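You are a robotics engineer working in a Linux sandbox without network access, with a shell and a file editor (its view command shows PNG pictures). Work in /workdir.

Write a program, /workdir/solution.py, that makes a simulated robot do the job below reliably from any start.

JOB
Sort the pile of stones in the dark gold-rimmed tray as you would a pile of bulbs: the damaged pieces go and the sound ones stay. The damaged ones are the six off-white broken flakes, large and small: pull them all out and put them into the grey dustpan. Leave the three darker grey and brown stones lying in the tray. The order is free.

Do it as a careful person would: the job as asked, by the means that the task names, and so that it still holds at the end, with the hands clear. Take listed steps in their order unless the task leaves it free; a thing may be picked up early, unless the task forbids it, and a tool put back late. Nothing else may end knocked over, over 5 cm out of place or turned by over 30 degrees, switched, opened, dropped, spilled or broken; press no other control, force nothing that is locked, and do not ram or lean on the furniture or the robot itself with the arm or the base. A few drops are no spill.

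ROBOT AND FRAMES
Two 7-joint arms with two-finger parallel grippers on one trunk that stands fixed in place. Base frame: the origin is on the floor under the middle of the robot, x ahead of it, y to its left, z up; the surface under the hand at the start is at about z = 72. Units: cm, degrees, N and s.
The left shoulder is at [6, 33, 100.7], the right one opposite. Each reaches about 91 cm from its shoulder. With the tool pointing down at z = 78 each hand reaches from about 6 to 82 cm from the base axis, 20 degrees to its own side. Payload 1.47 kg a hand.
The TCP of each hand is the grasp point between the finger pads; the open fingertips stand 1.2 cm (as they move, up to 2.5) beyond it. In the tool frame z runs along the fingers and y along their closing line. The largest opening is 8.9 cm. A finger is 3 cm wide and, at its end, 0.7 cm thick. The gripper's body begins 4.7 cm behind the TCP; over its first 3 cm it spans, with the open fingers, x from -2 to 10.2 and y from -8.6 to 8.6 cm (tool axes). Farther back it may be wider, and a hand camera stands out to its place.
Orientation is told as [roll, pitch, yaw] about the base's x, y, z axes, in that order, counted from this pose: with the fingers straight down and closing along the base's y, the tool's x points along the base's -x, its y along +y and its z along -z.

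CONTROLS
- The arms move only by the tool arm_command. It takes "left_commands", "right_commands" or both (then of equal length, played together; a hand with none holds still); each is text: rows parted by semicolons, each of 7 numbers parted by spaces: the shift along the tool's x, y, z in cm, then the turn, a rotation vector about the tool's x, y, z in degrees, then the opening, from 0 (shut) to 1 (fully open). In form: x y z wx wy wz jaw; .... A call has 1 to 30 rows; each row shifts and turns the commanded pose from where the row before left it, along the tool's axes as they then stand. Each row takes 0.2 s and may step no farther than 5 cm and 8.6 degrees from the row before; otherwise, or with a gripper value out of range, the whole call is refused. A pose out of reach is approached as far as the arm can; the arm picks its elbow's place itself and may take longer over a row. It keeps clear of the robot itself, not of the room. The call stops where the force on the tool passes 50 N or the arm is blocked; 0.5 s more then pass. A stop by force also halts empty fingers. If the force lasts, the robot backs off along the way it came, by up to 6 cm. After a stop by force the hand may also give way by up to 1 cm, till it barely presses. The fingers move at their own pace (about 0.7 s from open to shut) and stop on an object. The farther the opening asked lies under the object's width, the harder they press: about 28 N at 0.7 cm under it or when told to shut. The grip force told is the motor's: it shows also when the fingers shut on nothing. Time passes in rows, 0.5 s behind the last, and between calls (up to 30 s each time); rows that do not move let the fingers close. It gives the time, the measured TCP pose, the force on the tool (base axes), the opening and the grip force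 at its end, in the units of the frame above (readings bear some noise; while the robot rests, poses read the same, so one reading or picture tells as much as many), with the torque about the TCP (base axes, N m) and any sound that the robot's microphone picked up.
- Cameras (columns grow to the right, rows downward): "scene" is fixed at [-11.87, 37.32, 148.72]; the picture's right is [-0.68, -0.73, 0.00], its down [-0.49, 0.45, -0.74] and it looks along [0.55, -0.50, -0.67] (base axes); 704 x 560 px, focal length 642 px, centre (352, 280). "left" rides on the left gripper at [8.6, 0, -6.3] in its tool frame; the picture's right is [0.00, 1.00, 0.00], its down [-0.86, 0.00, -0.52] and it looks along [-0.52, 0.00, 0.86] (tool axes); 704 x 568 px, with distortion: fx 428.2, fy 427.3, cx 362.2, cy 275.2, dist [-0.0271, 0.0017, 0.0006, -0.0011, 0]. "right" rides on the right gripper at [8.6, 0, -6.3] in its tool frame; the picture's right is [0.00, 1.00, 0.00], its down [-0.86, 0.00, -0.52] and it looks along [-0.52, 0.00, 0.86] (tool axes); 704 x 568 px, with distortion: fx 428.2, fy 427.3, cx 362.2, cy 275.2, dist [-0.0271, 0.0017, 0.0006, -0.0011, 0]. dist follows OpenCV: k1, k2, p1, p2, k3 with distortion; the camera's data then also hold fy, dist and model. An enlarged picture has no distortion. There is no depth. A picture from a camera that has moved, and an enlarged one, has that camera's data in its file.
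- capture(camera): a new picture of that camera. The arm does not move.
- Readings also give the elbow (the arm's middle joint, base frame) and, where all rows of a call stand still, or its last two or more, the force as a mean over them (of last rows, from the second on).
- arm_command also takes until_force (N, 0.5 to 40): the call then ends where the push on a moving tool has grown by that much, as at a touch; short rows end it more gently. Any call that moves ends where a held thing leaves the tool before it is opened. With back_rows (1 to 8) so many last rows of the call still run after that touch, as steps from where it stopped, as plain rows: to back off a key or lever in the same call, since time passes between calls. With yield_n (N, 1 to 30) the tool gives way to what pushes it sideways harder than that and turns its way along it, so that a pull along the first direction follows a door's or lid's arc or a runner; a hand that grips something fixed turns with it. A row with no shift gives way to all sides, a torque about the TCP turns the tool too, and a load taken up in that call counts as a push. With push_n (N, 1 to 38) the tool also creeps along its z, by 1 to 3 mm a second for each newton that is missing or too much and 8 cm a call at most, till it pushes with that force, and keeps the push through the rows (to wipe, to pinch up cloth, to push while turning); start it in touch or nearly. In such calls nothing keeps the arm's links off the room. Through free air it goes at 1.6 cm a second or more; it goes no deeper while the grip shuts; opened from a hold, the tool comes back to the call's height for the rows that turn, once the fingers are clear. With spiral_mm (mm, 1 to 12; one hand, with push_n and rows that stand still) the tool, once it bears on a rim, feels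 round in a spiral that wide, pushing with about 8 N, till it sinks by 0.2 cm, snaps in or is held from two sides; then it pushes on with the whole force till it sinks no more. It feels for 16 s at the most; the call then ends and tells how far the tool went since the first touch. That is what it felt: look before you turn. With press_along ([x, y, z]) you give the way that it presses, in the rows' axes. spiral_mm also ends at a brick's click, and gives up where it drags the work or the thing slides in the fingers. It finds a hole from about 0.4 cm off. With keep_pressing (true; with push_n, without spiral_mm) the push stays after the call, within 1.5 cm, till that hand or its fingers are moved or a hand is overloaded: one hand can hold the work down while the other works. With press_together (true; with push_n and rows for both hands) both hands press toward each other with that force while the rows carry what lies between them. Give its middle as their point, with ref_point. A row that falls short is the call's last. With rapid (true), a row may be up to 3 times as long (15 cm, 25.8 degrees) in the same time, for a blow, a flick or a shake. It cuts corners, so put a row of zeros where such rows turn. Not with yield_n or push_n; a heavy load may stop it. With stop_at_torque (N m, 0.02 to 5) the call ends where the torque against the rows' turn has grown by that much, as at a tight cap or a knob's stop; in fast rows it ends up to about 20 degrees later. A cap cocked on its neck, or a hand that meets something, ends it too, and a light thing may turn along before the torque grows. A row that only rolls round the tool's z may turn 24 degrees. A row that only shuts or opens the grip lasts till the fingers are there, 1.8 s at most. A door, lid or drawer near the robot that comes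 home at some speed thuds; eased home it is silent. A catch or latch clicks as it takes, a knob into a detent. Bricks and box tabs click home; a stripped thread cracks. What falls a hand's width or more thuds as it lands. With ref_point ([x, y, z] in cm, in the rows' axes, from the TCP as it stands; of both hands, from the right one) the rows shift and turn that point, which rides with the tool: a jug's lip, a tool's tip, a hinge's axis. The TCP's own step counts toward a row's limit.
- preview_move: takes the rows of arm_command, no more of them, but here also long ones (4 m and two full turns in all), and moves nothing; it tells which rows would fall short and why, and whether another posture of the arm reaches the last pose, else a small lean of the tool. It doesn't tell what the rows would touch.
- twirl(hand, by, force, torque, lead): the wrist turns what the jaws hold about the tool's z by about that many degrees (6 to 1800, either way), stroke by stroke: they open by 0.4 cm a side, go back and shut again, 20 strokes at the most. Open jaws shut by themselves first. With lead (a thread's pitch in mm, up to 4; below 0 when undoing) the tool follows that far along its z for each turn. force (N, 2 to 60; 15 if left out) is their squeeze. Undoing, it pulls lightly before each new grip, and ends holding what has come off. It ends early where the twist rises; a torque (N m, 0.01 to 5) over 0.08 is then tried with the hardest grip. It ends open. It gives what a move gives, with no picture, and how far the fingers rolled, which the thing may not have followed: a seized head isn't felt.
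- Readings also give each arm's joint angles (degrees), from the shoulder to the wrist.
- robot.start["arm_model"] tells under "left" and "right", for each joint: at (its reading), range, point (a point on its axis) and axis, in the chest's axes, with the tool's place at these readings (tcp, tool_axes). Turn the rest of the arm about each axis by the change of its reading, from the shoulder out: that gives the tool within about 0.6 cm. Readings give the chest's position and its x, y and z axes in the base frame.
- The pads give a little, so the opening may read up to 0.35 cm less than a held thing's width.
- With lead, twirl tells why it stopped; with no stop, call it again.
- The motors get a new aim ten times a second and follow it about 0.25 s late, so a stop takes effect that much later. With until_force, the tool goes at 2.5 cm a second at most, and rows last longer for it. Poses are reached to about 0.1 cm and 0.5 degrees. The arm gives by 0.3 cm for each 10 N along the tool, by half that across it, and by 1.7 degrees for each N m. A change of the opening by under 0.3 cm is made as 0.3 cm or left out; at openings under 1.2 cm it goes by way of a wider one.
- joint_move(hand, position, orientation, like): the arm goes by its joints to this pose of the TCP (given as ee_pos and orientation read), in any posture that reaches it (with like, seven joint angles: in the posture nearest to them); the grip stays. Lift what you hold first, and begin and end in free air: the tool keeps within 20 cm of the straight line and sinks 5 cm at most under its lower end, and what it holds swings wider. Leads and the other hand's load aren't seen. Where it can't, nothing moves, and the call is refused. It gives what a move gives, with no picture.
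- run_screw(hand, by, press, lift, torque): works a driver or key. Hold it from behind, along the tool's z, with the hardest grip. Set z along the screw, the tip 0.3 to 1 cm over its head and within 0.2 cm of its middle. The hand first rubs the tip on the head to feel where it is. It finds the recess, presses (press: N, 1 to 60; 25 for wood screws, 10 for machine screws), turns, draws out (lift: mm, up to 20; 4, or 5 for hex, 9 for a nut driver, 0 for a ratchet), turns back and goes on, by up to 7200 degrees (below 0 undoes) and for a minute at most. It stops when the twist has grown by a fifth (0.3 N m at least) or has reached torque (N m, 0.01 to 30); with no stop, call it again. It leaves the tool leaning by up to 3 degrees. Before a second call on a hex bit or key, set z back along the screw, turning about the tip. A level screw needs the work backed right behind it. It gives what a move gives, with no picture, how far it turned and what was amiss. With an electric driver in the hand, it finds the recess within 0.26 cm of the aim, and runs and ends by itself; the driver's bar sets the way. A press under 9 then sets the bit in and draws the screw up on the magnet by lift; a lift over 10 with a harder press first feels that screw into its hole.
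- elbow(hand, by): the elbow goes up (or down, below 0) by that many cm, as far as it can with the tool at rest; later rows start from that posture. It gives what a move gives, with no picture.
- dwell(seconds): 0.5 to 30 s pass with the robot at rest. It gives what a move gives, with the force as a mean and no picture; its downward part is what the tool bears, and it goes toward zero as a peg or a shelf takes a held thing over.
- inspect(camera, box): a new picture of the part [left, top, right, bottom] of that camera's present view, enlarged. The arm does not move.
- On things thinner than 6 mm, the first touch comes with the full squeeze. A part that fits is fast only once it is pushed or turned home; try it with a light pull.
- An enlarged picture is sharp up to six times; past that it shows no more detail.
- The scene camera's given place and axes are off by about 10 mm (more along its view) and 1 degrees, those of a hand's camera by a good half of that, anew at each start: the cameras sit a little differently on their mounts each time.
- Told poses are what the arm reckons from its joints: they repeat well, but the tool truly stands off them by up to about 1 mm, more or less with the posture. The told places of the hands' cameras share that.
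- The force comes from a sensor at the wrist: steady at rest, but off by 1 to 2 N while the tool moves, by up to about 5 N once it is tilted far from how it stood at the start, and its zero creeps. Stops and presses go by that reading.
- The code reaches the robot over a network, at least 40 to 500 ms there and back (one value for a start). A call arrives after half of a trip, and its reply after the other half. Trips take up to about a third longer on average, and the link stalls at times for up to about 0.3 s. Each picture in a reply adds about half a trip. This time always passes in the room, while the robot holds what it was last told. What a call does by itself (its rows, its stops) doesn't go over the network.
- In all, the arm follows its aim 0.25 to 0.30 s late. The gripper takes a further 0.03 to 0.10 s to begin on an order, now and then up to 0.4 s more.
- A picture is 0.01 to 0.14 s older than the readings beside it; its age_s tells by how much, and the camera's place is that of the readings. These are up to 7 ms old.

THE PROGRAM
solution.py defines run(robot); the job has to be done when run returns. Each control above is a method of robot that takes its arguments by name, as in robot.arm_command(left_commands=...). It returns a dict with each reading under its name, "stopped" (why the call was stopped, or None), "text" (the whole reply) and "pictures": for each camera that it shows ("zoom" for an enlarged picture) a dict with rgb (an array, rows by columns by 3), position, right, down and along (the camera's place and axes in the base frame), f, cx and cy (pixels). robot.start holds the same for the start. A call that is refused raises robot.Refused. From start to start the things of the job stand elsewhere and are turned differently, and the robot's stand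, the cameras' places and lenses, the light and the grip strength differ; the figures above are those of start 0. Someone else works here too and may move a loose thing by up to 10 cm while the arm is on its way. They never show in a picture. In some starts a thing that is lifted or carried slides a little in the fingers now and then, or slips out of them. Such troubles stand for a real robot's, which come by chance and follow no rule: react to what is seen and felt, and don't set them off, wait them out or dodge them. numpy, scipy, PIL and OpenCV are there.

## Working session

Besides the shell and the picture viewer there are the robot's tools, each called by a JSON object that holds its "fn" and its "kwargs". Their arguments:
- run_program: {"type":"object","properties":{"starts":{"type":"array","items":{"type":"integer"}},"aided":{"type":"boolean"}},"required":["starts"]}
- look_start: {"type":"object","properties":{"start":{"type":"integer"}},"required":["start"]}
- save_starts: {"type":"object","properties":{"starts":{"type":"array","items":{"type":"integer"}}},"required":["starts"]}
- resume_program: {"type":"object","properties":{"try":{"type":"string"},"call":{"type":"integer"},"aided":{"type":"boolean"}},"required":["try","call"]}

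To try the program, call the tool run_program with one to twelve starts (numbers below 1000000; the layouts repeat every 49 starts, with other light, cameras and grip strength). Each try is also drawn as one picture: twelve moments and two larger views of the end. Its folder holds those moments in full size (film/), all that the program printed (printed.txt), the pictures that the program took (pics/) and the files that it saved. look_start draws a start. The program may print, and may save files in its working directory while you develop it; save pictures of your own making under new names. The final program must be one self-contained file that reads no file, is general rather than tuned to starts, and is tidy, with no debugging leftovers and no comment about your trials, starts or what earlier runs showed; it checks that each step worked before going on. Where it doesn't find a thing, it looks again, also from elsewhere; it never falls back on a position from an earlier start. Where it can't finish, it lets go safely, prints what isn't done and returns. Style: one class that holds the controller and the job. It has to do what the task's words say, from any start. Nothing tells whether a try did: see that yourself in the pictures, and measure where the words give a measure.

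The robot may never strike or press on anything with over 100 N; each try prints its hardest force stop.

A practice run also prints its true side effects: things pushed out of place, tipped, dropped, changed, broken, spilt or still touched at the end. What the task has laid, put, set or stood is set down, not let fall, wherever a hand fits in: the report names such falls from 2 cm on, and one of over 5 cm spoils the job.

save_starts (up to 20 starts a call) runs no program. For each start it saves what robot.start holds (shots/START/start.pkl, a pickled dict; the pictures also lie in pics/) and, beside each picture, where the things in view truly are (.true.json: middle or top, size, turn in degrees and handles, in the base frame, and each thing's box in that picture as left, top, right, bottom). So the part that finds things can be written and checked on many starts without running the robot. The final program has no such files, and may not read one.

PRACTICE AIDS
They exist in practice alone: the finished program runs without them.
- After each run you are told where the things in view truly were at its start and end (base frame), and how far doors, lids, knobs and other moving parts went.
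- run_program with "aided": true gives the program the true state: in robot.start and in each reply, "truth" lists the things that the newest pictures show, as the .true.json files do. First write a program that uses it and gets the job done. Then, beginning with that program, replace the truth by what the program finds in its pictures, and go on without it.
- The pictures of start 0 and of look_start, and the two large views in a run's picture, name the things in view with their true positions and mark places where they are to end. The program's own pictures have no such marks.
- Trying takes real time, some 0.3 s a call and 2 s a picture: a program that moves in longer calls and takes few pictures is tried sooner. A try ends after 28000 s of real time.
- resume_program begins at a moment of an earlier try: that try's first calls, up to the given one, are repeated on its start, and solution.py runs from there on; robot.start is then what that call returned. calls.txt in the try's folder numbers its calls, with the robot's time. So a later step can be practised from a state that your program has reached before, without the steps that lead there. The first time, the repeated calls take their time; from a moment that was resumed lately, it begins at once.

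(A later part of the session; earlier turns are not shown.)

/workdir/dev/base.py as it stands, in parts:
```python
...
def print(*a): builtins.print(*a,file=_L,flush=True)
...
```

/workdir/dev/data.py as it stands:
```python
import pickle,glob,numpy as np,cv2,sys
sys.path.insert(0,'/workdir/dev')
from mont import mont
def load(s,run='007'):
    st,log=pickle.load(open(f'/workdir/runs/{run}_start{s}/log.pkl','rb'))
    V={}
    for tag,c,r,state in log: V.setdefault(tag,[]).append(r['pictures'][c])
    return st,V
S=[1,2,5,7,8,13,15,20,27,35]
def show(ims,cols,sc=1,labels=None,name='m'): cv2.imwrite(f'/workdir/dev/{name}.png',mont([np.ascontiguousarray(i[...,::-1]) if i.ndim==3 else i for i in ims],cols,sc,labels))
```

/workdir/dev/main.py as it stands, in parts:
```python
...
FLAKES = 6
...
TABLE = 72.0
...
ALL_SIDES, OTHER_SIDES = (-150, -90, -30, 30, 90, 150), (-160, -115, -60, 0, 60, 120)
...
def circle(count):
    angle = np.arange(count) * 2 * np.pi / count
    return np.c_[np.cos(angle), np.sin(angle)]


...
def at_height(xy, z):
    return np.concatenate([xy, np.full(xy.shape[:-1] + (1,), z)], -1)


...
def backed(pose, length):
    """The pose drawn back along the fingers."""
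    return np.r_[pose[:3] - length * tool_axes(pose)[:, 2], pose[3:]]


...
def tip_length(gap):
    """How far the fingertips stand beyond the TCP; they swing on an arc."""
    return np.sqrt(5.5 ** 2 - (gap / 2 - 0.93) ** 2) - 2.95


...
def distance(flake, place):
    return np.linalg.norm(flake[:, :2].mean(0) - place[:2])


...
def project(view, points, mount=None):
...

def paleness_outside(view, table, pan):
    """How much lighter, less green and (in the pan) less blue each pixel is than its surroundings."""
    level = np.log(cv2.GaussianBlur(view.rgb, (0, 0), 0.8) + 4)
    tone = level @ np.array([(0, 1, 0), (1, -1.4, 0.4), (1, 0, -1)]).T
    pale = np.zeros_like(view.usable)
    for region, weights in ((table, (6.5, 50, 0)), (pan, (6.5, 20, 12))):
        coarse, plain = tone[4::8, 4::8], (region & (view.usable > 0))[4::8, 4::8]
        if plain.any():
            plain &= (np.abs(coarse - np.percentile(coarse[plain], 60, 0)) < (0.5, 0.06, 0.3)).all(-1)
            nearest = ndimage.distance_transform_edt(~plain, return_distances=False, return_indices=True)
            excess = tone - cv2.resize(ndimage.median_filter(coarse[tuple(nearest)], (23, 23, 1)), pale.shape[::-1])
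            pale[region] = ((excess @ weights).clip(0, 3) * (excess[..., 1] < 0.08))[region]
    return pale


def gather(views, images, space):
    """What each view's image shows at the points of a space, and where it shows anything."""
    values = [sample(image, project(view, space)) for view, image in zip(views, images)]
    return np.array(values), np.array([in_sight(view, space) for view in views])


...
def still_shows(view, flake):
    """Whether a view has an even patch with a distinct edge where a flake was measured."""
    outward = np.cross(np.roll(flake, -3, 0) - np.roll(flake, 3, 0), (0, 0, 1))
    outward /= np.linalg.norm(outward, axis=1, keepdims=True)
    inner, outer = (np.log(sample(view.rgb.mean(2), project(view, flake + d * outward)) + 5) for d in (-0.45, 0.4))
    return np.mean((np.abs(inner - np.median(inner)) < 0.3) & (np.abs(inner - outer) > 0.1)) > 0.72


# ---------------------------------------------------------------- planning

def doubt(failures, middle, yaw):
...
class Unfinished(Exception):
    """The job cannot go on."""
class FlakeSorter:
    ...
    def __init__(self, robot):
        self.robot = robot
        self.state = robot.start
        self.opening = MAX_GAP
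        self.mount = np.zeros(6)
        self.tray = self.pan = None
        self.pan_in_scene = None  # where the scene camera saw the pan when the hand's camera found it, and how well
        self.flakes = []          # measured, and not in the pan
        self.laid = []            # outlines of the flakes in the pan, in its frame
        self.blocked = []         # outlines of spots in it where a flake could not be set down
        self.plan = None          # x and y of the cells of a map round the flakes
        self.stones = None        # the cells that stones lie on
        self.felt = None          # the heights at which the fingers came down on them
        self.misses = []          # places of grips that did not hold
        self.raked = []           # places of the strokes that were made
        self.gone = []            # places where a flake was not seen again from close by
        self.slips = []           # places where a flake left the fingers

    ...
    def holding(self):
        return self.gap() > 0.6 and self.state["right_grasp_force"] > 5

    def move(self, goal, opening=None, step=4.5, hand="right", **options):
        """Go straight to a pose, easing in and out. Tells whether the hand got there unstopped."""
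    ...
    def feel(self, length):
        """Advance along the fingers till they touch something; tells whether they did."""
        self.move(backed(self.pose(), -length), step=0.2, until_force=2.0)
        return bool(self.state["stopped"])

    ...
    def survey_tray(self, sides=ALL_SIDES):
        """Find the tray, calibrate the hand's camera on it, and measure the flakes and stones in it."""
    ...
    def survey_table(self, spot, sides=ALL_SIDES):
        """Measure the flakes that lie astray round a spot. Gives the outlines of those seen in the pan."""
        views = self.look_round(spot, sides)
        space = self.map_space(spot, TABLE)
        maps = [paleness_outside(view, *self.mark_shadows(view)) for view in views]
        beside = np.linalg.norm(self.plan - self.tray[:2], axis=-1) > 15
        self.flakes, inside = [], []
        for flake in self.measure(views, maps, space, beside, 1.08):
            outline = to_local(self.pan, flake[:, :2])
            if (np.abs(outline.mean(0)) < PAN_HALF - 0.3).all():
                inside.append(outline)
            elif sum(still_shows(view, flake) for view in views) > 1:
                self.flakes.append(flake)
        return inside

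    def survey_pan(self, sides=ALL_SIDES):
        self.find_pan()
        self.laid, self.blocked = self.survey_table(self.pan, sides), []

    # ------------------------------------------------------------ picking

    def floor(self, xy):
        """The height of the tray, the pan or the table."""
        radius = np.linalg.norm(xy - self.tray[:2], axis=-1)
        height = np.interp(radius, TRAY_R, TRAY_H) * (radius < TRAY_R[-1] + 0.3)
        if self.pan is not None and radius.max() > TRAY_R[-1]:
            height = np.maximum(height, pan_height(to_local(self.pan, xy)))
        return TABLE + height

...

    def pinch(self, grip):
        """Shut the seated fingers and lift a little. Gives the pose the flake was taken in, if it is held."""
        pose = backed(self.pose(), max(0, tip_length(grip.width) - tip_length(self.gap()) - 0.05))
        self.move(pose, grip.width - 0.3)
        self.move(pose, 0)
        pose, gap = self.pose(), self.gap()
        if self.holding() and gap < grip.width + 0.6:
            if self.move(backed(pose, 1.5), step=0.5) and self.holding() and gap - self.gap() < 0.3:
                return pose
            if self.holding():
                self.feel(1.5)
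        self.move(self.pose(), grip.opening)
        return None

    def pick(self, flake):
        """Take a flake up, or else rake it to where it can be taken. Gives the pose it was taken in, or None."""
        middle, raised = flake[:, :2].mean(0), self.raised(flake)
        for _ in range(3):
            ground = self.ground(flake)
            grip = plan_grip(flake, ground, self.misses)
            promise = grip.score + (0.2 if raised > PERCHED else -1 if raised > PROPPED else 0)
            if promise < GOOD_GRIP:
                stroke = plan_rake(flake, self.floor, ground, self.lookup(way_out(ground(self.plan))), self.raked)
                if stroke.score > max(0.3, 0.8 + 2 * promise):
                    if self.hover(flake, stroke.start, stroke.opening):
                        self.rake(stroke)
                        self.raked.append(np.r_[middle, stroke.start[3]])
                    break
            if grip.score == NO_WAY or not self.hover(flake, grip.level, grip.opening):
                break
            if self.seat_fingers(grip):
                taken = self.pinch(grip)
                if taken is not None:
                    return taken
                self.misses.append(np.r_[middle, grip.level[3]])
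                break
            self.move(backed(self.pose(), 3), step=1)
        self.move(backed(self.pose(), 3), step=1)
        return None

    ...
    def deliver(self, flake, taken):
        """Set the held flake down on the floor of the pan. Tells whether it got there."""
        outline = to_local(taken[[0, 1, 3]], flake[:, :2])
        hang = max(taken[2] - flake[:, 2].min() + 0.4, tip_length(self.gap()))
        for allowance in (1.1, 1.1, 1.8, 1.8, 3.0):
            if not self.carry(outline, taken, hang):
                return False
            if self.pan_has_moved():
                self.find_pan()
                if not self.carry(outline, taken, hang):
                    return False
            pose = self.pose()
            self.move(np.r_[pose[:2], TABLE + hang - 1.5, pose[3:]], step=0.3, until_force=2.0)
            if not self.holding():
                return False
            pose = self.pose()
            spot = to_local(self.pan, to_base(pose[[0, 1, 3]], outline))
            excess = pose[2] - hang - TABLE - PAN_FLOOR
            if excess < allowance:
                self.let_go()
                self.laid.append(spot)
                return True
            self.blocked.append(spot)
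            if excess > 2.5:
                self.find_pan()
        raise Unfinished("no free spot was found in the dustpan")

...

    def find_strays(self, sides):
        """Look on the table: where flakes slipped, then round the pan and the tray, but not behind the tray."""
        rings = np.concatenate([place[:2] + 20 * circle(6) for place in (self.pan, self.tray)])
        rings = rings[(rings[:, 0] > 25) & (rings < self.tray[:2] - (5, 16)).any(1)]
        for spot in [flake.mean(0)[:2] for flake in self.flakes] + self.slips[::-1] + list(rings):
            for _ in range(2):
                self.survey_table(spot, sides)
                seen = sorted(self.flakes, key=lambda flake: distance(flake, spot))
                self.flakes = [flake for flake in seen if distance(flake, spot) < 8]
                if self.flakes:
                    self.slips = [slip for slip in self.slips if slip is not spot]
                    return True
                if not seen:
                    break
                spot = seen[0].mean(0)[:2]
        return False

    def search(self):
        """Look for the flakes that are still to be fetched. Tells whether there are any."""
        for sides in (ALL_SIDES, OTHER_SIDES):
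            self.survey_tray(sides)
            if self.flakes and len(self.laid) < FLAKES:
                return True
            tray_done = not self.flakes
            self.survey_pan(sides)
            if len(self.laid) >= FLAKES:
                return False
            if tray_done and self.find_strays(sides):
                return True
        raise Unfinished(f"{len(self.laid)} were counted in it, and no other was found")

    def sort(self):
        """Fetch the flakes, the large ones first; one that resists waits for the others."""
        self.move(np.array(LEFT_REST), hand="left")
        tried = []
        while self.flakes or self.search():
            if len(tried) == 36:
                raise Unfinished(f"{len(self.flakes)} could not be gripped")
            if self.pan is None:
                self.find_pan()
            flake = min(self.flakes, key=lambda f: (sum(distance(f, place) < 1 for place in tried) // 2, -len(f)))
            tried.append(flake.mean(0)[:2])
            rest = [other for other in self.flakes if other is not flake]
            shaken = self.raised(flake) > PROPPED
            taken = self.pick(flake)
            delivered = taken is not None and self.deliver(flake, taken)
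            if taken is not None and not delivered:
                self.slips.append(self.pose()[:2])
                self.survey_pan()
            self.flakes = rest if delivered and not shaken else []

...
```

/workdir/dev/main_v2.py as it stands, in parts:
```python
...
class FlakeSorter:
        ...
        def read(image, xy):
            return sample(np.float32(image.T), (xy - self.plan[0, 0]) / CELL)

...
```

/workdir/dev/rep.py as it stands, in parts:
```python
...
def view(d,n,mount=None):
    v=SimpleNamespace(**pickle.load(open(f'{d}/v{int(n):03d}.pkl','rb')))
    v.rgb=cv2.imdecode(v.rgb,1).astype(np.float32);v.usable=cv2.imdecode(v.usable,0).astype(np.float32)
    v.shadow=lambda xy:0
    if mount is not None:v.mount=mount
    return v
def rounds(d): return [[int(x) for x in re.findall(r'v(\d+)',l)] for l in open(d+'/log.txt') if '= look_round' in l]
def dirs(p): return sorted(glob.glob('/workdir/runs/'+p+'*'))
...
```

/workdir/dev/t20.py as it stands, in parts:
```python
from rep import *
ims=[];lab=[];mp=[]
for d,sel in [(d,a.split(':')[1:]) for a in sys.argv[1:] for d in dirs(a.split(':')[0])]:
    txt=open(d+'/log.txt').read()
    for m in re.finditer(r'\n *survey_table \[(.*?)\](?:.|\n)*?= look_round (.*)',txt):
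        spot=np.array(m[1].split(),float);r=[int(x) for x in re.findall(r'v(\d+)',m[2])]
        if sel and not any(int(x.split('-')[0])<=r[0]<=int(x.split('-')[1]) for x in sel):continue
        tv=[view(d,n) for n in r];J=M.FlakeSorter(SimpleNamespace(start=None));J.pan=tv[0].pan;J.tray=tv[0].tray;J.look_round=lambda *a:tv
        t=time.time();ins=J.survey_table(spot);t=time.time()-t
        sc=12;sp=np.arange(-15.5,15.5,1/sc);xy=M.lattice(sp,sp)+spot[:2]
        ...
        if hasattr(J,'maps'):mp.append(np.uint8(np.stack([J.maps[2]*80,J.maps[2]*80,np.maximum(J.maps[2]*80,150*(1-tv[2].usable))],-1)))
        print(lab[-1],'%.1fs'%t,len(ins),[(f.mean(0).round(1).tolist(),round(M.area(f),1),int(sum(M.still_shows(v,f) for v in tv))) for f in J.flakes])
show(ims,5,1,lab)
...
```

View /workdir/dev/m.png

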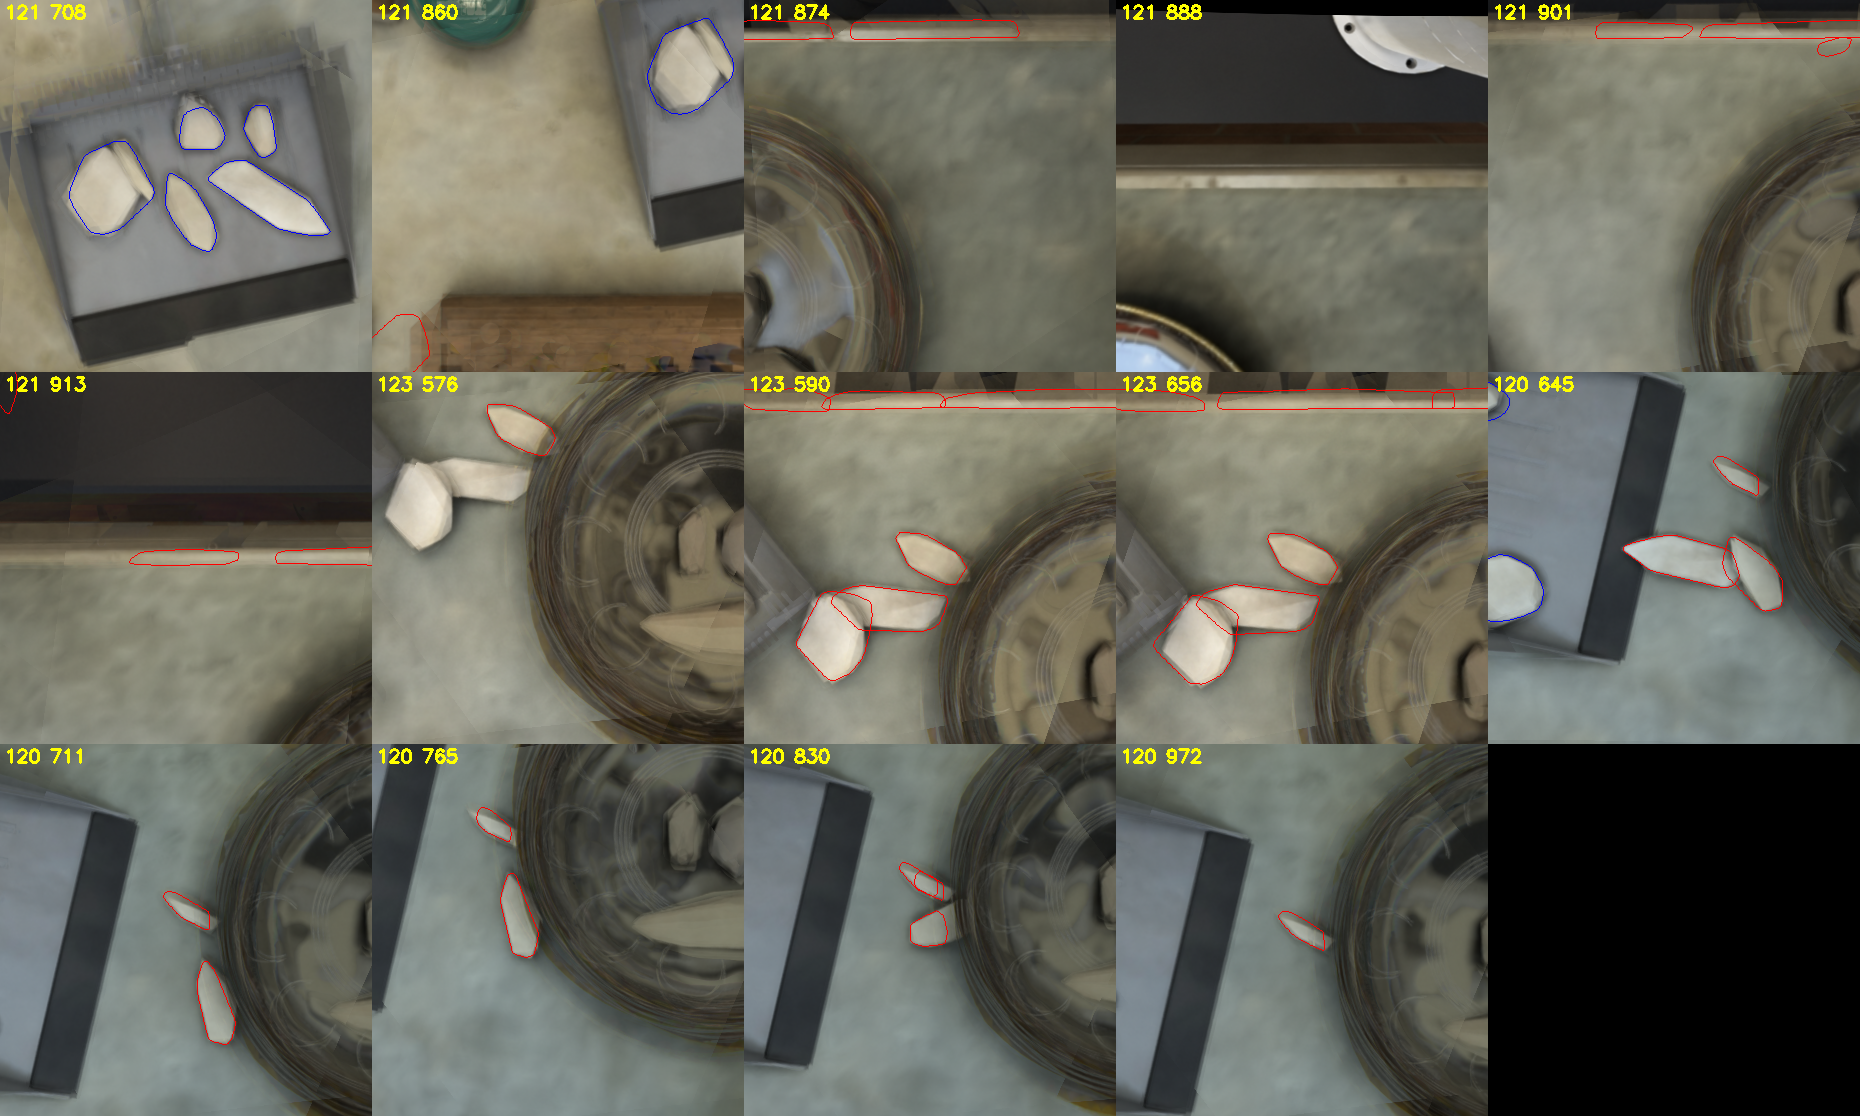

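```bash
cd /workdir/dev && python - <<'E'
s=open('main.py').read()
s=s.replace('''# ---------------------------------------------------------------- planning
''','''def stands_out(views, maps, flake):
    """Whether a pale patch has a distinct edge and an end, unlike a stain or a stripe on the table."""
    middle = flake.mean(0)
    tip = max((flake - middle) * (1, 1, 0), key=np.linalg.norm)
    beyond = tip * (1 + np.array([[0.7], [1.3], [1.9]]) / np.linalg.norm(tip))
    ends = np.median(gather(views, maps, middle + np.array([beyond, -beyond]))[0], 0).mean(1)
    return ends.min() < 0.3 and sum(still_shows(view, flake) for view in views) > 1


# ---------------------------------------------------------------- planning
''')
s=s.replace("elif sum(still_shows(view, flake) for view in views) > 1:","elif stands_out(views, maps, flake):")
s=s.replace('''self.survey_table(self.pan, sides), []
''','''self.survey_table(self.pan, sides), []
        self.count = max(self.count, len(self.laid))
''').replace('''                self.laid.append(spot)
''','''                self.laid.append(spot)
                self.count += 1
''').replace('''        self.blocked = []  ''','''        self.count = 0            # how many were put or seen there; two that touch may have one outline
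        self.blocked = []  ''').replace("self.slips = []           # places where a flake left the fingers","self.clues = []           # places where a flake left the fingers or was seen astray").replace("self.slips.append","self.clues.append")
a=s.index('    def find_strays');b=s.index('    def sort(self)')
s=s[:a]+'''    def find_strays(self, sides):
        """Look on the table: at the clues, then round the pan and the tray, though not behind the tray."""
        rings = np.concatenate([place[:2] + 20 * circle(6) for place in (self.tray, self.pan)])
        spots = list(rings[(rings[:, 0] > 25) & (rings < self.tray[:2] - (5, 16)).any(1)])
        self.clues += [flake.mean(0) for flake in self.flakes]
        while self.clues or spots:
            spot = (self.clues or spots).pop()
            self.survey_table(spot, sides)
            nearest = min(self.flakes, key=lambda flake: distance(flake, spot), default=None)
            if nearest is not None and 8 < distance(nearest, spot) < 16:
                spot = nearest.mean(0)
                self.survey_table(spot, sides)
            self.flakes = [flake for flake in self.flakes if distance(flake, spot) <= 8]
            if self.flakes:
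                self.clues.append(spot)
                return True
        return False

    def search(self):
        """Look for the flakes that are still to be fetched. Tells whether there are any."""
        for sides in (ALL_SIDES, OTHER_SIDES):
            self.survey_tray(sides)
            in_tray = self.flakes
            if in_tray and len(self.laid) < FLAKES:
                return True
            self.survey_pan(sides)
            if len(self.laid) >= FLAKES or (self.count >= FLAKES and not in_tray and not self.flakes):
                return False
            if not in_tray and self.find_strays(sides):
                return True
        raise Unfinished(f"{len(self.laid)} were counted in it, and no other was found")

'''+s[b:]
a=s.index('    def pinch');b=s.index('    def pick(self')
s=s[:a]+'''    def squeeze(self):
        """Shut the fingers step by step, their tips at one height. Tells whether they stop on something."""
        tips = backed(self.pose(), -tip_length(self.gap()) - 0.05)
        while self.gap() > 0.9:
            gap = self.gap()
            self.move(backed(tips, tip_length(max(gap - 0.4, 1.9))), gap - 0.9)
            if gap - self.gap() < 0.25:
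                return self.holding()
        return False

    def pinch(self, grip):
        """Shut the seated fingers and lift a little. Gives the pose the flake was taken in, if it is held."""
        if self.squeeze() and self.gap() < grip.width + 0.6:
            pose, gap = self.pose(), self.gap()
            if self.move(backed(pose, 1.5), step=0.5) and self.holding() and gap - self.gap() < 0.3:
                self.opening = 0
                return pose
            if self.holding():
                self.feel(1.5)
        self.move(self.pose(), grip.opening)
        return None

'''+s[b:]
open('main.py','w').write(s)
s=open('t20.py').read()
s=s.replace("ims=[];lab=[];mp=[]","""ims=[];lab=[];mp=[]
_so=M.stands_out
def so(views,maps,flake):
    middle = flake.mean(0);tip = max((flake - middle) * (1, 1, 0), key=np.linalg.norm)
    beyond = tip * (1 + np.array([[0.7], [1.3], [1.9]]) / np.linalg.norm(tip))
    ends = np.median(M.gather(views, maps, middle + np.array([beyond, -beyond]))[0], 0).mean(1)
    r=_so(views,maps,flake);print('  %s(%.0f,%.0f) e%.1f/%.1f n%d'%('+' if r else '-',*middle[:2],*sorted(ends),sum(M.still_shows(v,flake) for v in views)),end='');return r
M.stands_out=so""")
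s=s[:s.index("        print(lab[-1]")]+"        print('  <',lab[-1],len(ins))\nshow(ims,5,1,lab)\n"
open('t20.py','w').write(s)
E
python t20.py 019_start121:700-923:1100-1168 019_start123:575-600:655-666 019_start120:640-655:705-721:760-775:825-840:970-982 017
```

```text
  < 121 708 5
  -(42,-26) e0.2/0.3 n0  < 121 722 2
  -(73,-36) e0.0/1.0 n0  < 121 736 5
  < 121 750 0
  < 121 762 0
  -(42,-26) e0.2/0.6 n0  < 121 774 4
  < 121 786 2
  -(74,-36) e0.0/0.1 n0  < 121 798 0
  < 121 810 4
  < 121 822 4
  -(33,-40) e0.4/0.4 n0  -(42,-26) e0.3/0.4 n0  < 121 834 2
  -(34,-40) e0.0/0.5 n0  < 121 846 1
  -(72,-48) e0.4/0.7 n0  +(82,-67) e0.0/0.0 n2  < 121 860 1
  -(22,13) e0.3/1.7 n3  -(22,26) e0.6/1.4 n6  -(25,33) e0.0/0.2 n0  -(41,37) e0.1/0.3 n0  < 121 874 0
  -(10,32) e0.0/0.0 n0  -(21,11) e0.1/0.9 n0  -(22,14) e0.0/1.2 n0  -(21,34) e0.0/0.0 n0  -(21,37) e0.0/0.0 n0  -(25,33) e0.1/1.8 n0  -(26,18) e0.0/1.5 n0  -(26,12) e0.1/1.8 n0  < 121 888 0
  -(22,0) e0.9/1.4 n5  +(23,4) e0.3/0.6 n2  -(22,-12) e0.7/1.3 n6  < 121 901 0
  +(8,-27) e0.0/0.0 n3  -(22,0) e1.6/2.0 n6  -(22,-12) e0.9/1.3 n6  < 121 913 0
  -(82,-67) e0.0/0.0 n1  < 121 1107 1
  -(22,12) e0.4/1.2 n5  -(22,15) e1.7/2.2 n1  -(22,24) e1.1/2.1 n6  -(25,33) e0.0/0.2 n0  -(41,37) e0.1/0.5 n0  < 121 1119 0
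  -(10,32) e0.0/0.5 n0  -(21,12) e0.0/1.2 n0  -(22,15) e0.0/1.1 n0  -(21,34) e0.0/0.0 n0  -(21,37) e0.0/0.0 n0  -(25,33) e0.6/2.0 n0  -(26,10) e0.5/0.8 n0  -(26,12) e0.1/0.6 n0  < 121 1133 0
  -(22,0) e1.1/1.5 n5  +(23,4) e0.2/0.4 n3  -(22,-13) e1.3/1.3 n5  < 121 1146 0
  +(8,-28) e0.0/0.0 n2  -(22,-1) e1.5/2.8 n6  -(22,-11) e1.1/1.3 n6  < 121 1158 0
  +(40,-4) e0.0/0.2 n5  -(46,-12) e0.0/0.0 n1  < 123 576 0
  -(27,5) e0.7/1.5 n4  -(28,10) e0.1/0.5 n0  -(27,-16) e0.5/1.3 n2  -(27,-8) e0.4/1.4 n5  +(40,-4) e0.0/0.2 n6  +(44,-7) e0.0/1.8 n5  +(46,-11) e0.0/0.2 n6  < 123 590 0
  -(27,-1) e0.8/1.8 n5  +(27,10) e0.1/0.8 n4  -(27,-16) e0.5/1.0 n2  +(40,-4) e0.0/0.2 n6  +(47,-12) e0.0/0.0 n4  +(44,-7) e0.0/0.8 n5  < 123 656 0
  +(49,-0) e0.0/0.1 n5  +(56,-5) e0.0/3.0 n6  +(57,1) e0.0/0.0 n3  < 120 645 2
  +(49,-0) e0.0/0.0 n4  +(57,2) e0.0/0.0 n4  < 120 711 0
  +(49,0) e0.0/0.2 n4  +(57,2) e0.0/0.0 n4  < 120 765 0
  +(49,-0) e0.1/0.2 n5  +(49,0) e0.0/0.4 n4  -(53,1) e0.0/0.0 n1  +(53,0) e0.0/0.1 n6  < 120 830 0
  +(49,-0) e0.0/0.1 n3  < 120 972 0
  +(56,-13) e0.0/0.1 n2  +(62,-41) e0.0/0.0 n5  +(72,-40) e0.1/0.2 n4  < 103 216 2
  +(56,-12) e0.0/0.4 n6  +(58,-4) e0.0/0.5 n4  < 103 230 2
  +(63,-41) e0.0/0.0 n6  +(72,-40) e0.2/0.4 n6  < 103 244 0
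  +(63,-41) e0.0/0.1 n6  +(72,-40) e0.2/0.3 n6  < 103 258 1
  +(56,-12) e0.0/0.3 n6  +(58,-3) e0.0/0.5 n4  < 103 272 0
  -(42,-26) e0.0/0.3 n0  +(56,-22) e0.0/0.1 n3  +(57,-48) e0.0/0.0 n6  +(66,-50) e0.0/1.0 n4  < 111 353 2
  -(42,-26) e0.3/0.4 n0  +(57,-21) e0.0/0.1 n6  < 111 367 2
  +(57,-48) e0.0/0.0 n6  +(66,-52) e0.0/0.0 n6  < 111 381 1
  +(57,-48) e0.0/0.0 n6  +(66,-52) e0.0/0.0 n6  < 111 395 1
  +(57,-20) e0.0/0.0 n4  -(66,6) e0.1/0.7 n0  < 111 409 0
  +(43,-27) e0.0/0.0 n6  +(55,-20) e0.0/0.3 n2  < 114 260 2
  +(43,-27) e0.0/0.0 n5  +(54,-19) e0.0/0.6 n6  -(59,-9) e0.4/0.7 n6  < 114 272 1
  -(34,-40) e0.4/1.1 n0  +(36,-30) e0.2/0.3 n6  +(43,-27) e0.0/0.2 n6  < 114 284 0
  +(35,-30) e0.1/0.2 n6  -(34,-40) e0.7/0.8 n0  +(43,-27) e0.0/0.0 n6  +(55,-19) e0.0/0.6 n4  < 114 298 2
  +(54,-19) e0.0/0.5 n6  -(58,-8) e0.5/0.7 n6  < 114 310 0
  +(47,-11) e0.0/0.4 n2  +(64,-26) e0.0/0.1 n6  +(66,-16) e0.0/0.0 n3  < 115 281 2
  +(47,-10) e0.0/0.5 n6  +(55,-1) e0.0/0.0 n5  -(63,-25) e0.0/0.0 n0  < 115 295 1
  -(50,-11) e0.0/0.0 n0  +(54,-2) e0.0/0.0 n2  +(64,-26) e0.0/0.0 n6  +(67,-17) e0.1/0.1 n6  < 115 307 0
  -(49,-12) e0.0/0.0 n0  +(64,-26) e0.0/0.1 n6  +(67,-17) e0.0/0.4 n6  < 115 321 1
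  +(47,-10) e0.0/0.4 n6  +(55,-1) e0.0/0.0 n3  +(66,-16) e0.0/0.2 n5  < 115 335 0
```

```bash
cd /workdir/dev && python - <<'E'
s=open('main.py').read()
a=s.index('def stands_out');b=s.index('# ---------------------------------------------------------------- planning')
s=s[:a]+'''def lies_on_table(views, flake, floor):
    """Whether a pale patch has a distinct edge and no dark drop beside it, unlike stains and the table's bevel."""
    middle = flake.mean(0)
    ring = middle + at_height(5 * circle(36), 0)
    values, seen = gather(views, [np.log(view.rgb[..., 1] + 4) for view in views], np.r_[ring, [middle]])
    dark = ((values < values[:, -1:] - 0.8) | ~seen).mean(0)[:-1] > 0.6
    drop = np.mean(dark & (floor(ring[:, None, :2] + 1.5 * circle(8)).max(1) == TABLE))
    return drop < 0.15 and sum(still_shows(view, flake) for view in views) > 1


'''+s[b:]
s=s.replace("stands_out(views, maps, flake)","lies_on_table(views, flake, self.floor)")
open('main.py','w').write(s)
s=open('t20.py').read()
a=s.index('_so=');b=s.index('for d,sel')
s=s[:a]+'''import inspect
exec(inspect.getsource(M.lies_on_table).replace("    return drop","    n=sum(still_shows(view, flake) for view in views)\\n    if n>1:print('  (%.0f,%.0f) d%.2f n%d'%(*middle[:2],drop,n),end='')\\n    return drop"),vars(M))
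'''+s[b:]
open('t20.py','w').write(s)
E
python t20.py 019_start121:860-923:1100-1168 019_start123:575-600:655-666 019_start120:640-655:705-721:760-775:825-840:970-982 017
```

```text
  (82,-67) d0.28 n2  < 121 860 1
  (22,13) d0.44 n3  (22,26) d0.42 n6  < 121 874 0
  < 121 888 0
  (22,0) d0.39 n5  (23,4) d0.36 n2  (22,-12) d0.33 n6  < 121 901 0
  (8,-27) d0.81 n3  (22,0) d0.36 n6  (22,-12) d0.42 n6  < 121 913 0
  < 121 1107 1
  (22,12) d0.44 n5  (22,24) d0.44 n6  < 121 1119 0
  < 121 1133 0
  (22,0) d0.36 n5  (23,4) d0.36 n3  (22,-13) d0.33 n5  < 121 1146 0
  (8,-28) d0.81 n2  (22,-1) d0.36 n6  (22,-11) d0.42 n6  < 121 1158 0
  (40,-4) d0.00 n5  < 123 576 0
  (27,5) d0.11 n4  (27,-16) d0.00 n2  (27,-8) d0.06 n5  (40,-4) d0.00 n6  (44,-7) d0.00 n5  (46,-11) d0.00 n6  < 123 590 0
  (27,-1) d0.28 n5  (27,10) d0.14 n4  (27,-16) d0.00 n2  (40,-4) d0.00 n6  (47,-12) d0.00 n4  (44,-7) d0.00 n5  < 123 656 0
  (49,-0) d0.00 n5  (56,-5) d0.00 n6  (57,1) d0.00 n3  < 120 645 2
  (49,-0) d0.00 n4  (57,2) d0.00 n4  < 120 711 0
  (49,0) d0.00 n4  (57,2) d0.00 n4  < 120 765 0
  (49,-0) d0.00 n5  (49,0) d0.00 n4  (53,0) d0.00 n6  < 120 830 0
  (49,-0) d0.00 n3  < 120 972 0
  (56,-13) d0.00 n2  (62,-41) d0.00 n5  (72,-40) d0.00 n4  < 103 216 2
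  (56,-12) d0.00 n6  (58,-4) d0.00 n4  < 103 230 2
  (63,-41) d0.00 n6  (72,-40) d0.00 n6  < 103 244 0
  (63,-41) d0.00 n6  (72,-40) d0.00 n6  < 103 258 1
  (56,-12) d0.00 n6  (58,-3) d0.00 n4  < 103 272 0
  (56,-22) d0.00 n3  (57,-48) d0.00 n6  (66,-50) d0.00 n4  < 111 353 2
  (57,-21) d0.00 n6  < 111 367 2
  (57,-48) d0.00 n6  (66,-52) d0.00 n6  < 111 381 1
  (57,-48) d0.00 n6  (66,-52) d0.00 n6  < 111 395 1
  (57,-20) d0.03 n4  < 111 409 0
  (43,-27) d0.00 n6  (55,-20) d0.00 n2  < 114 260 2
  (43,-27) d0.00 n5  (54,-19) d0.00 n6  (59,-9) d0.00 n6  < 114 272 1
  (36,-30) d0.00 n6  (43,-27) d0.00 n6  < 114 284 0
  (35,-30) d0.00 n6  (43,-27) d0.00 n6  (55,-19) d0.00 n4  < 114 298 2
  (54,-19) d0.00 n6  (58,-8) d0.00 n6  < 114 310 0
  (47,-11) d0.00 n2  (64,-26) d0.00 n6  (66,-16) d0.00 n3  < 115 281 2
  (47,-10) d0.00 n6  (55,-1) d0.00 n5  < 115 295 1
  (54,-2) d0.00 n2  (64,-26) d0.00 n6  (67,-17) d0.00 n6  < 115 307 0
  (64,-26) d0.00 n6  (67,-17) d0.00 n6  < 115 321 1
  (47,-10) d0.00 n6  (55,-1) d0.00 n3  (66,-16) d0.06 n5  < 115 335 0
```

```bash
cd /workdir/dev && python - <<'E'
from rep import *
d=dirs('019_start123')[0];r=[r for r in rounds(d) if r[0]==590][0];ims=[]
for n in r:
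    v=view(d,n);im=np.uint8(v.rgb).copy()
    for c in((26.8,-15.9),(26.8,5)):
        for p in M.project(v,M.at_height(np.array(c)+5*M.circle(36),72.4)):cv2.circle(im,tuple(np.int32(p).tolist()),2,(255,0,0))
    ims.append(im)
show(ims,3,.6)
E
```

```text
(no output)
```

View /workdir/dev/m.png

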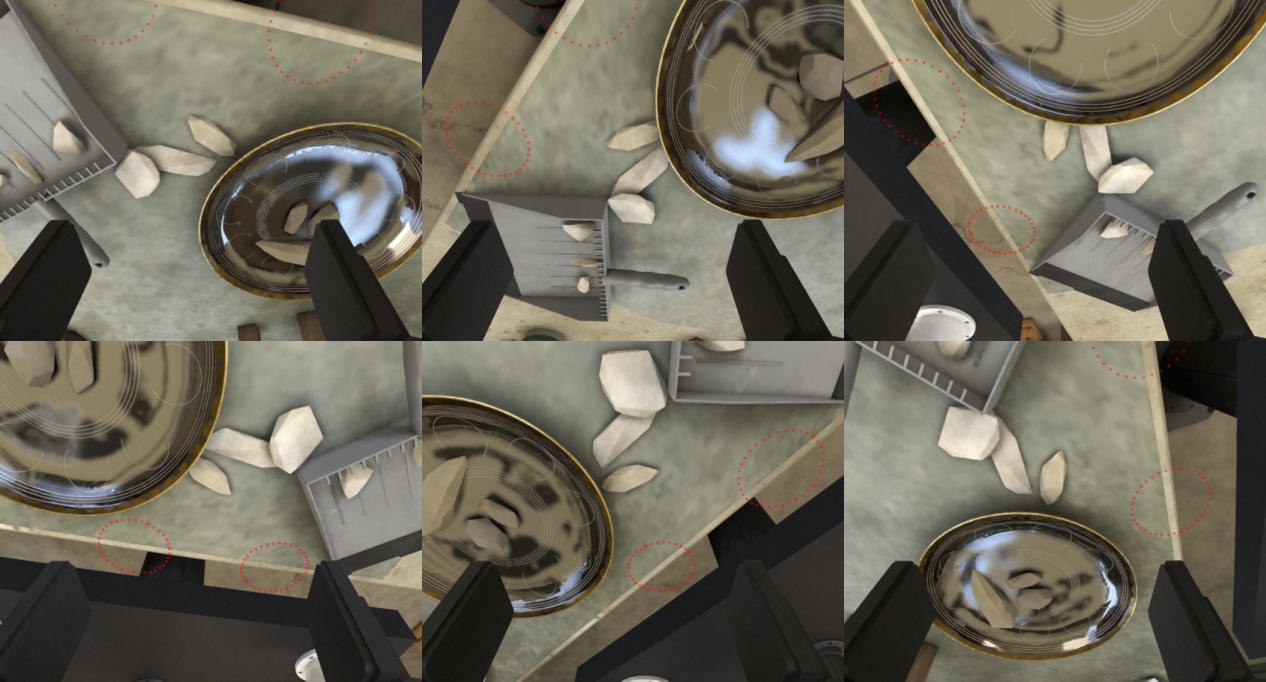

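```bash
cd /workdir/dev && python - <<'E'
s=open('main.py').read()
a=s.index('def lies_on_table');b=s.index('# ---------------------------------------------------------------- planning')
s=s[:a]+'''def lies_on_table(views, flake, floor):
    """Whether a pale patch has a distinct edge and table all round it, unlike a stain or the table's bevel."""
    middle = flake.mean(0)
    ring = middle + at_height(4.5 * circle(36), 0)
    tones = [tone_of(view, 2.5) for view in views]
    own = np.median(gather(views, tones, (flake + middle) / 2)[0], 1)
    lighter, pinker, _ = np.median(gather(views, tones, ring)[0] - own[:, None], 0).T
    bare = floor(ring[:, None, :2] + 1.5 * circle(8)).max(1) == TABLE
    foreign = np.mean(bare & ((lighter < -0.8) | (pinker > 0.02)))
    return foreign < 0.15 and sum(still_shows(view, flake) for view in views) > 1


'''+s[b:]
s=s.replace('''def paleness_outside(view, table, pan):
    """How much lighter, less green and (in the pan) less blue each pixel is than its surroundings."""
    level = np.log(cv2.GaussianBlur(view.rgb, (0, 0), 0.8) + 4)
    tone = level @ np.array([(0, 1, 0), (1, -1.4, 0.4), (1, 0, -1)]).T
    pale = np.zeros_like(view.usable)
''','''def tone_of(view, blur):
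    """The lightness, pinkness and warmth of each pixel."""
    level = np.log(cv2.GaussianBlur(view.rgb, (0, 0), blur) + 4)
    return level @ np.float32([(0, 1, 0), (1, -1.4, 0.4), (1, 0, -1)]).T


def paleness_outside(view, table, pan):
    """How much lighter, pinker and (in the pan) warmer each pixel is than its surroundings."""
    tone, pale = tone_of(view, 0.8), np.zeros_like(view.usable)
''')
open('main.py','w').write(s)
s=open('t20.py').read()
s=s.replace("drop","foreign")
open('t20.py','w').write(s)
E
python t20.py 019_start121:860-923:1100-1168 019_start123:575-600:655-666 019_start120:640-655:705-721:760-775:825-840:970-982 017
```

```text
  (82,-67) d0.53 n2  < 121 860 1
  (22,13) d0.42 n3  (22,26) d0.44 n6  < 121 874 0
  < 121 888 0
  (22,0) d0.39 n5  (23,4) d0.42 n2  (22,-12) d0.47 n6  < 121 901 0
  (8,-27) d0.58 n3  (22,0) d0.39 n6  (22,-12) d0.42 n6  < 121 913 0
  < 121 1107 1
  (22,12) d0.39 n5  (22,24) d0.42 n6  < 121 1119 0
  < 121 1133 0
  (22,0) d0.39 n5  (23,4) d0.42 n3  (22,-13) d0.44 n5  < 121 1146 0
  (8,-28) d0.56 n2  (22,-1) d0.36 n6  (22,-11) d0.42 n6  < 121 1158 0
  (40,-4) d0.00 n5  < 123 576 0
  (27,5) d0.22 n4  (27,-16) d0.00 n2  (27,-8) d0.44 n5  (40,-4) d0.00 n6  (44,-7) d0.00 n5  (46,-11) d0.03 n6  < 123 590 0
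  (27,-1) d0.42 n5  (27,10) d0.00 n4  (27,-16) d0.00 n2  (40,-4) d0.00 n6  (47,-12) d0.00 n4  (44,-7) d0.00 n5  < 123 656 0
  (49,-0) d0.00 n5  (56,-5) d0.00 n6  (57,1) d0.00 n3  < 120 645 2
  (49,-0) d0.00 n4  (57,2) d0.00 n4  < 120 711 0
  (49,0) d0.00 n4  (57,2) d0.00 n4  < 120 765 0
  (49,-0) d0.00 n5  (49,0) d0.00 n4  (53,0) d0.00 n6  < 120 830 0
  (49,-0) d0.00 n3  < 120 972 0
  (56,-13) d0.00 n2  (62,-41) d0.00 n5  (72,-40) d0.00 n4  < 103 216 2
  (56,-12) d0.00 n6  (58,-4) d0.00 n4  < 103 230 2
  (63,-41) d0.00 n6  (72,-40) d0.00 n6  < 103 244 0
  (63,-41) d0.00 n6  (72,-40) d0.00 n6  < 103 258 1
  (56,-12) d0.00 n6  (58,-3) d0.00 n4  < 103 272 0
  (56,-22) d0.00 n3  (57,-48) d0.00 n6  (66,-50) d0.00 n4  < 111 353 2
  (57,-21) d0.00 n6  < 111 367 2
  (57,-48) d0.00 n6  (66,-52) d0.00 n6  < 111 381 1
  (57,-48) d0.00 n6  (66,-52) d0.00 n6  < 111 395 1
  (57,-20) d0.08 n4  < 111 409 0
  (43,-27) d0.00 n6  (55,-20) d0.00 n2  < 114 260 2
  (43,-27) d0.00 n5  (54,-19) d0.00 n6  (59,-9) d0.00 n6  < 114 272 1
  (36,-30) d0.00 n6  (43,-27) d0.00 n6  < 114 284 0
  (35,-30) d0.00 n6  (43,-27) d0.00 n6  (55,-19) d0.00 n4  < 114 298 2
  (54,-19) d0.00 n6  (58,-8) d0.00 n6  < 114 310 0
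  (47,-11) d0.00 n2  (64,-26) d0.00 n6  (66,-16) d0.00 n3  < 115 281 2
  (47,-10) d0.00 n6  (55,-1) d0.00 n5  < 115 295 1
  (54,-2) d0.00 n2  (64,-26) d0.00 n6  (67,-17) d0.00 n6  < 115 307 0
  (64,-26) d0.00 n6  (67,-17) d0.00 n6  < 115 321 1
  (47,-10) d0.00 n6  (55,-1) d0.00 n3  (66,-16) d0.00 n5  < 115 335 0
```

```bash
cd /workdir && cat dev/main.py dev/trace.py > solution.py; rm -rf runs/019_*/pics; cd runs/019_start121 && for f in v????.pkl; do n=${f:1:4}; [ $n -gt 1200 ] && rm $f; done
```

```text
(no output)
```

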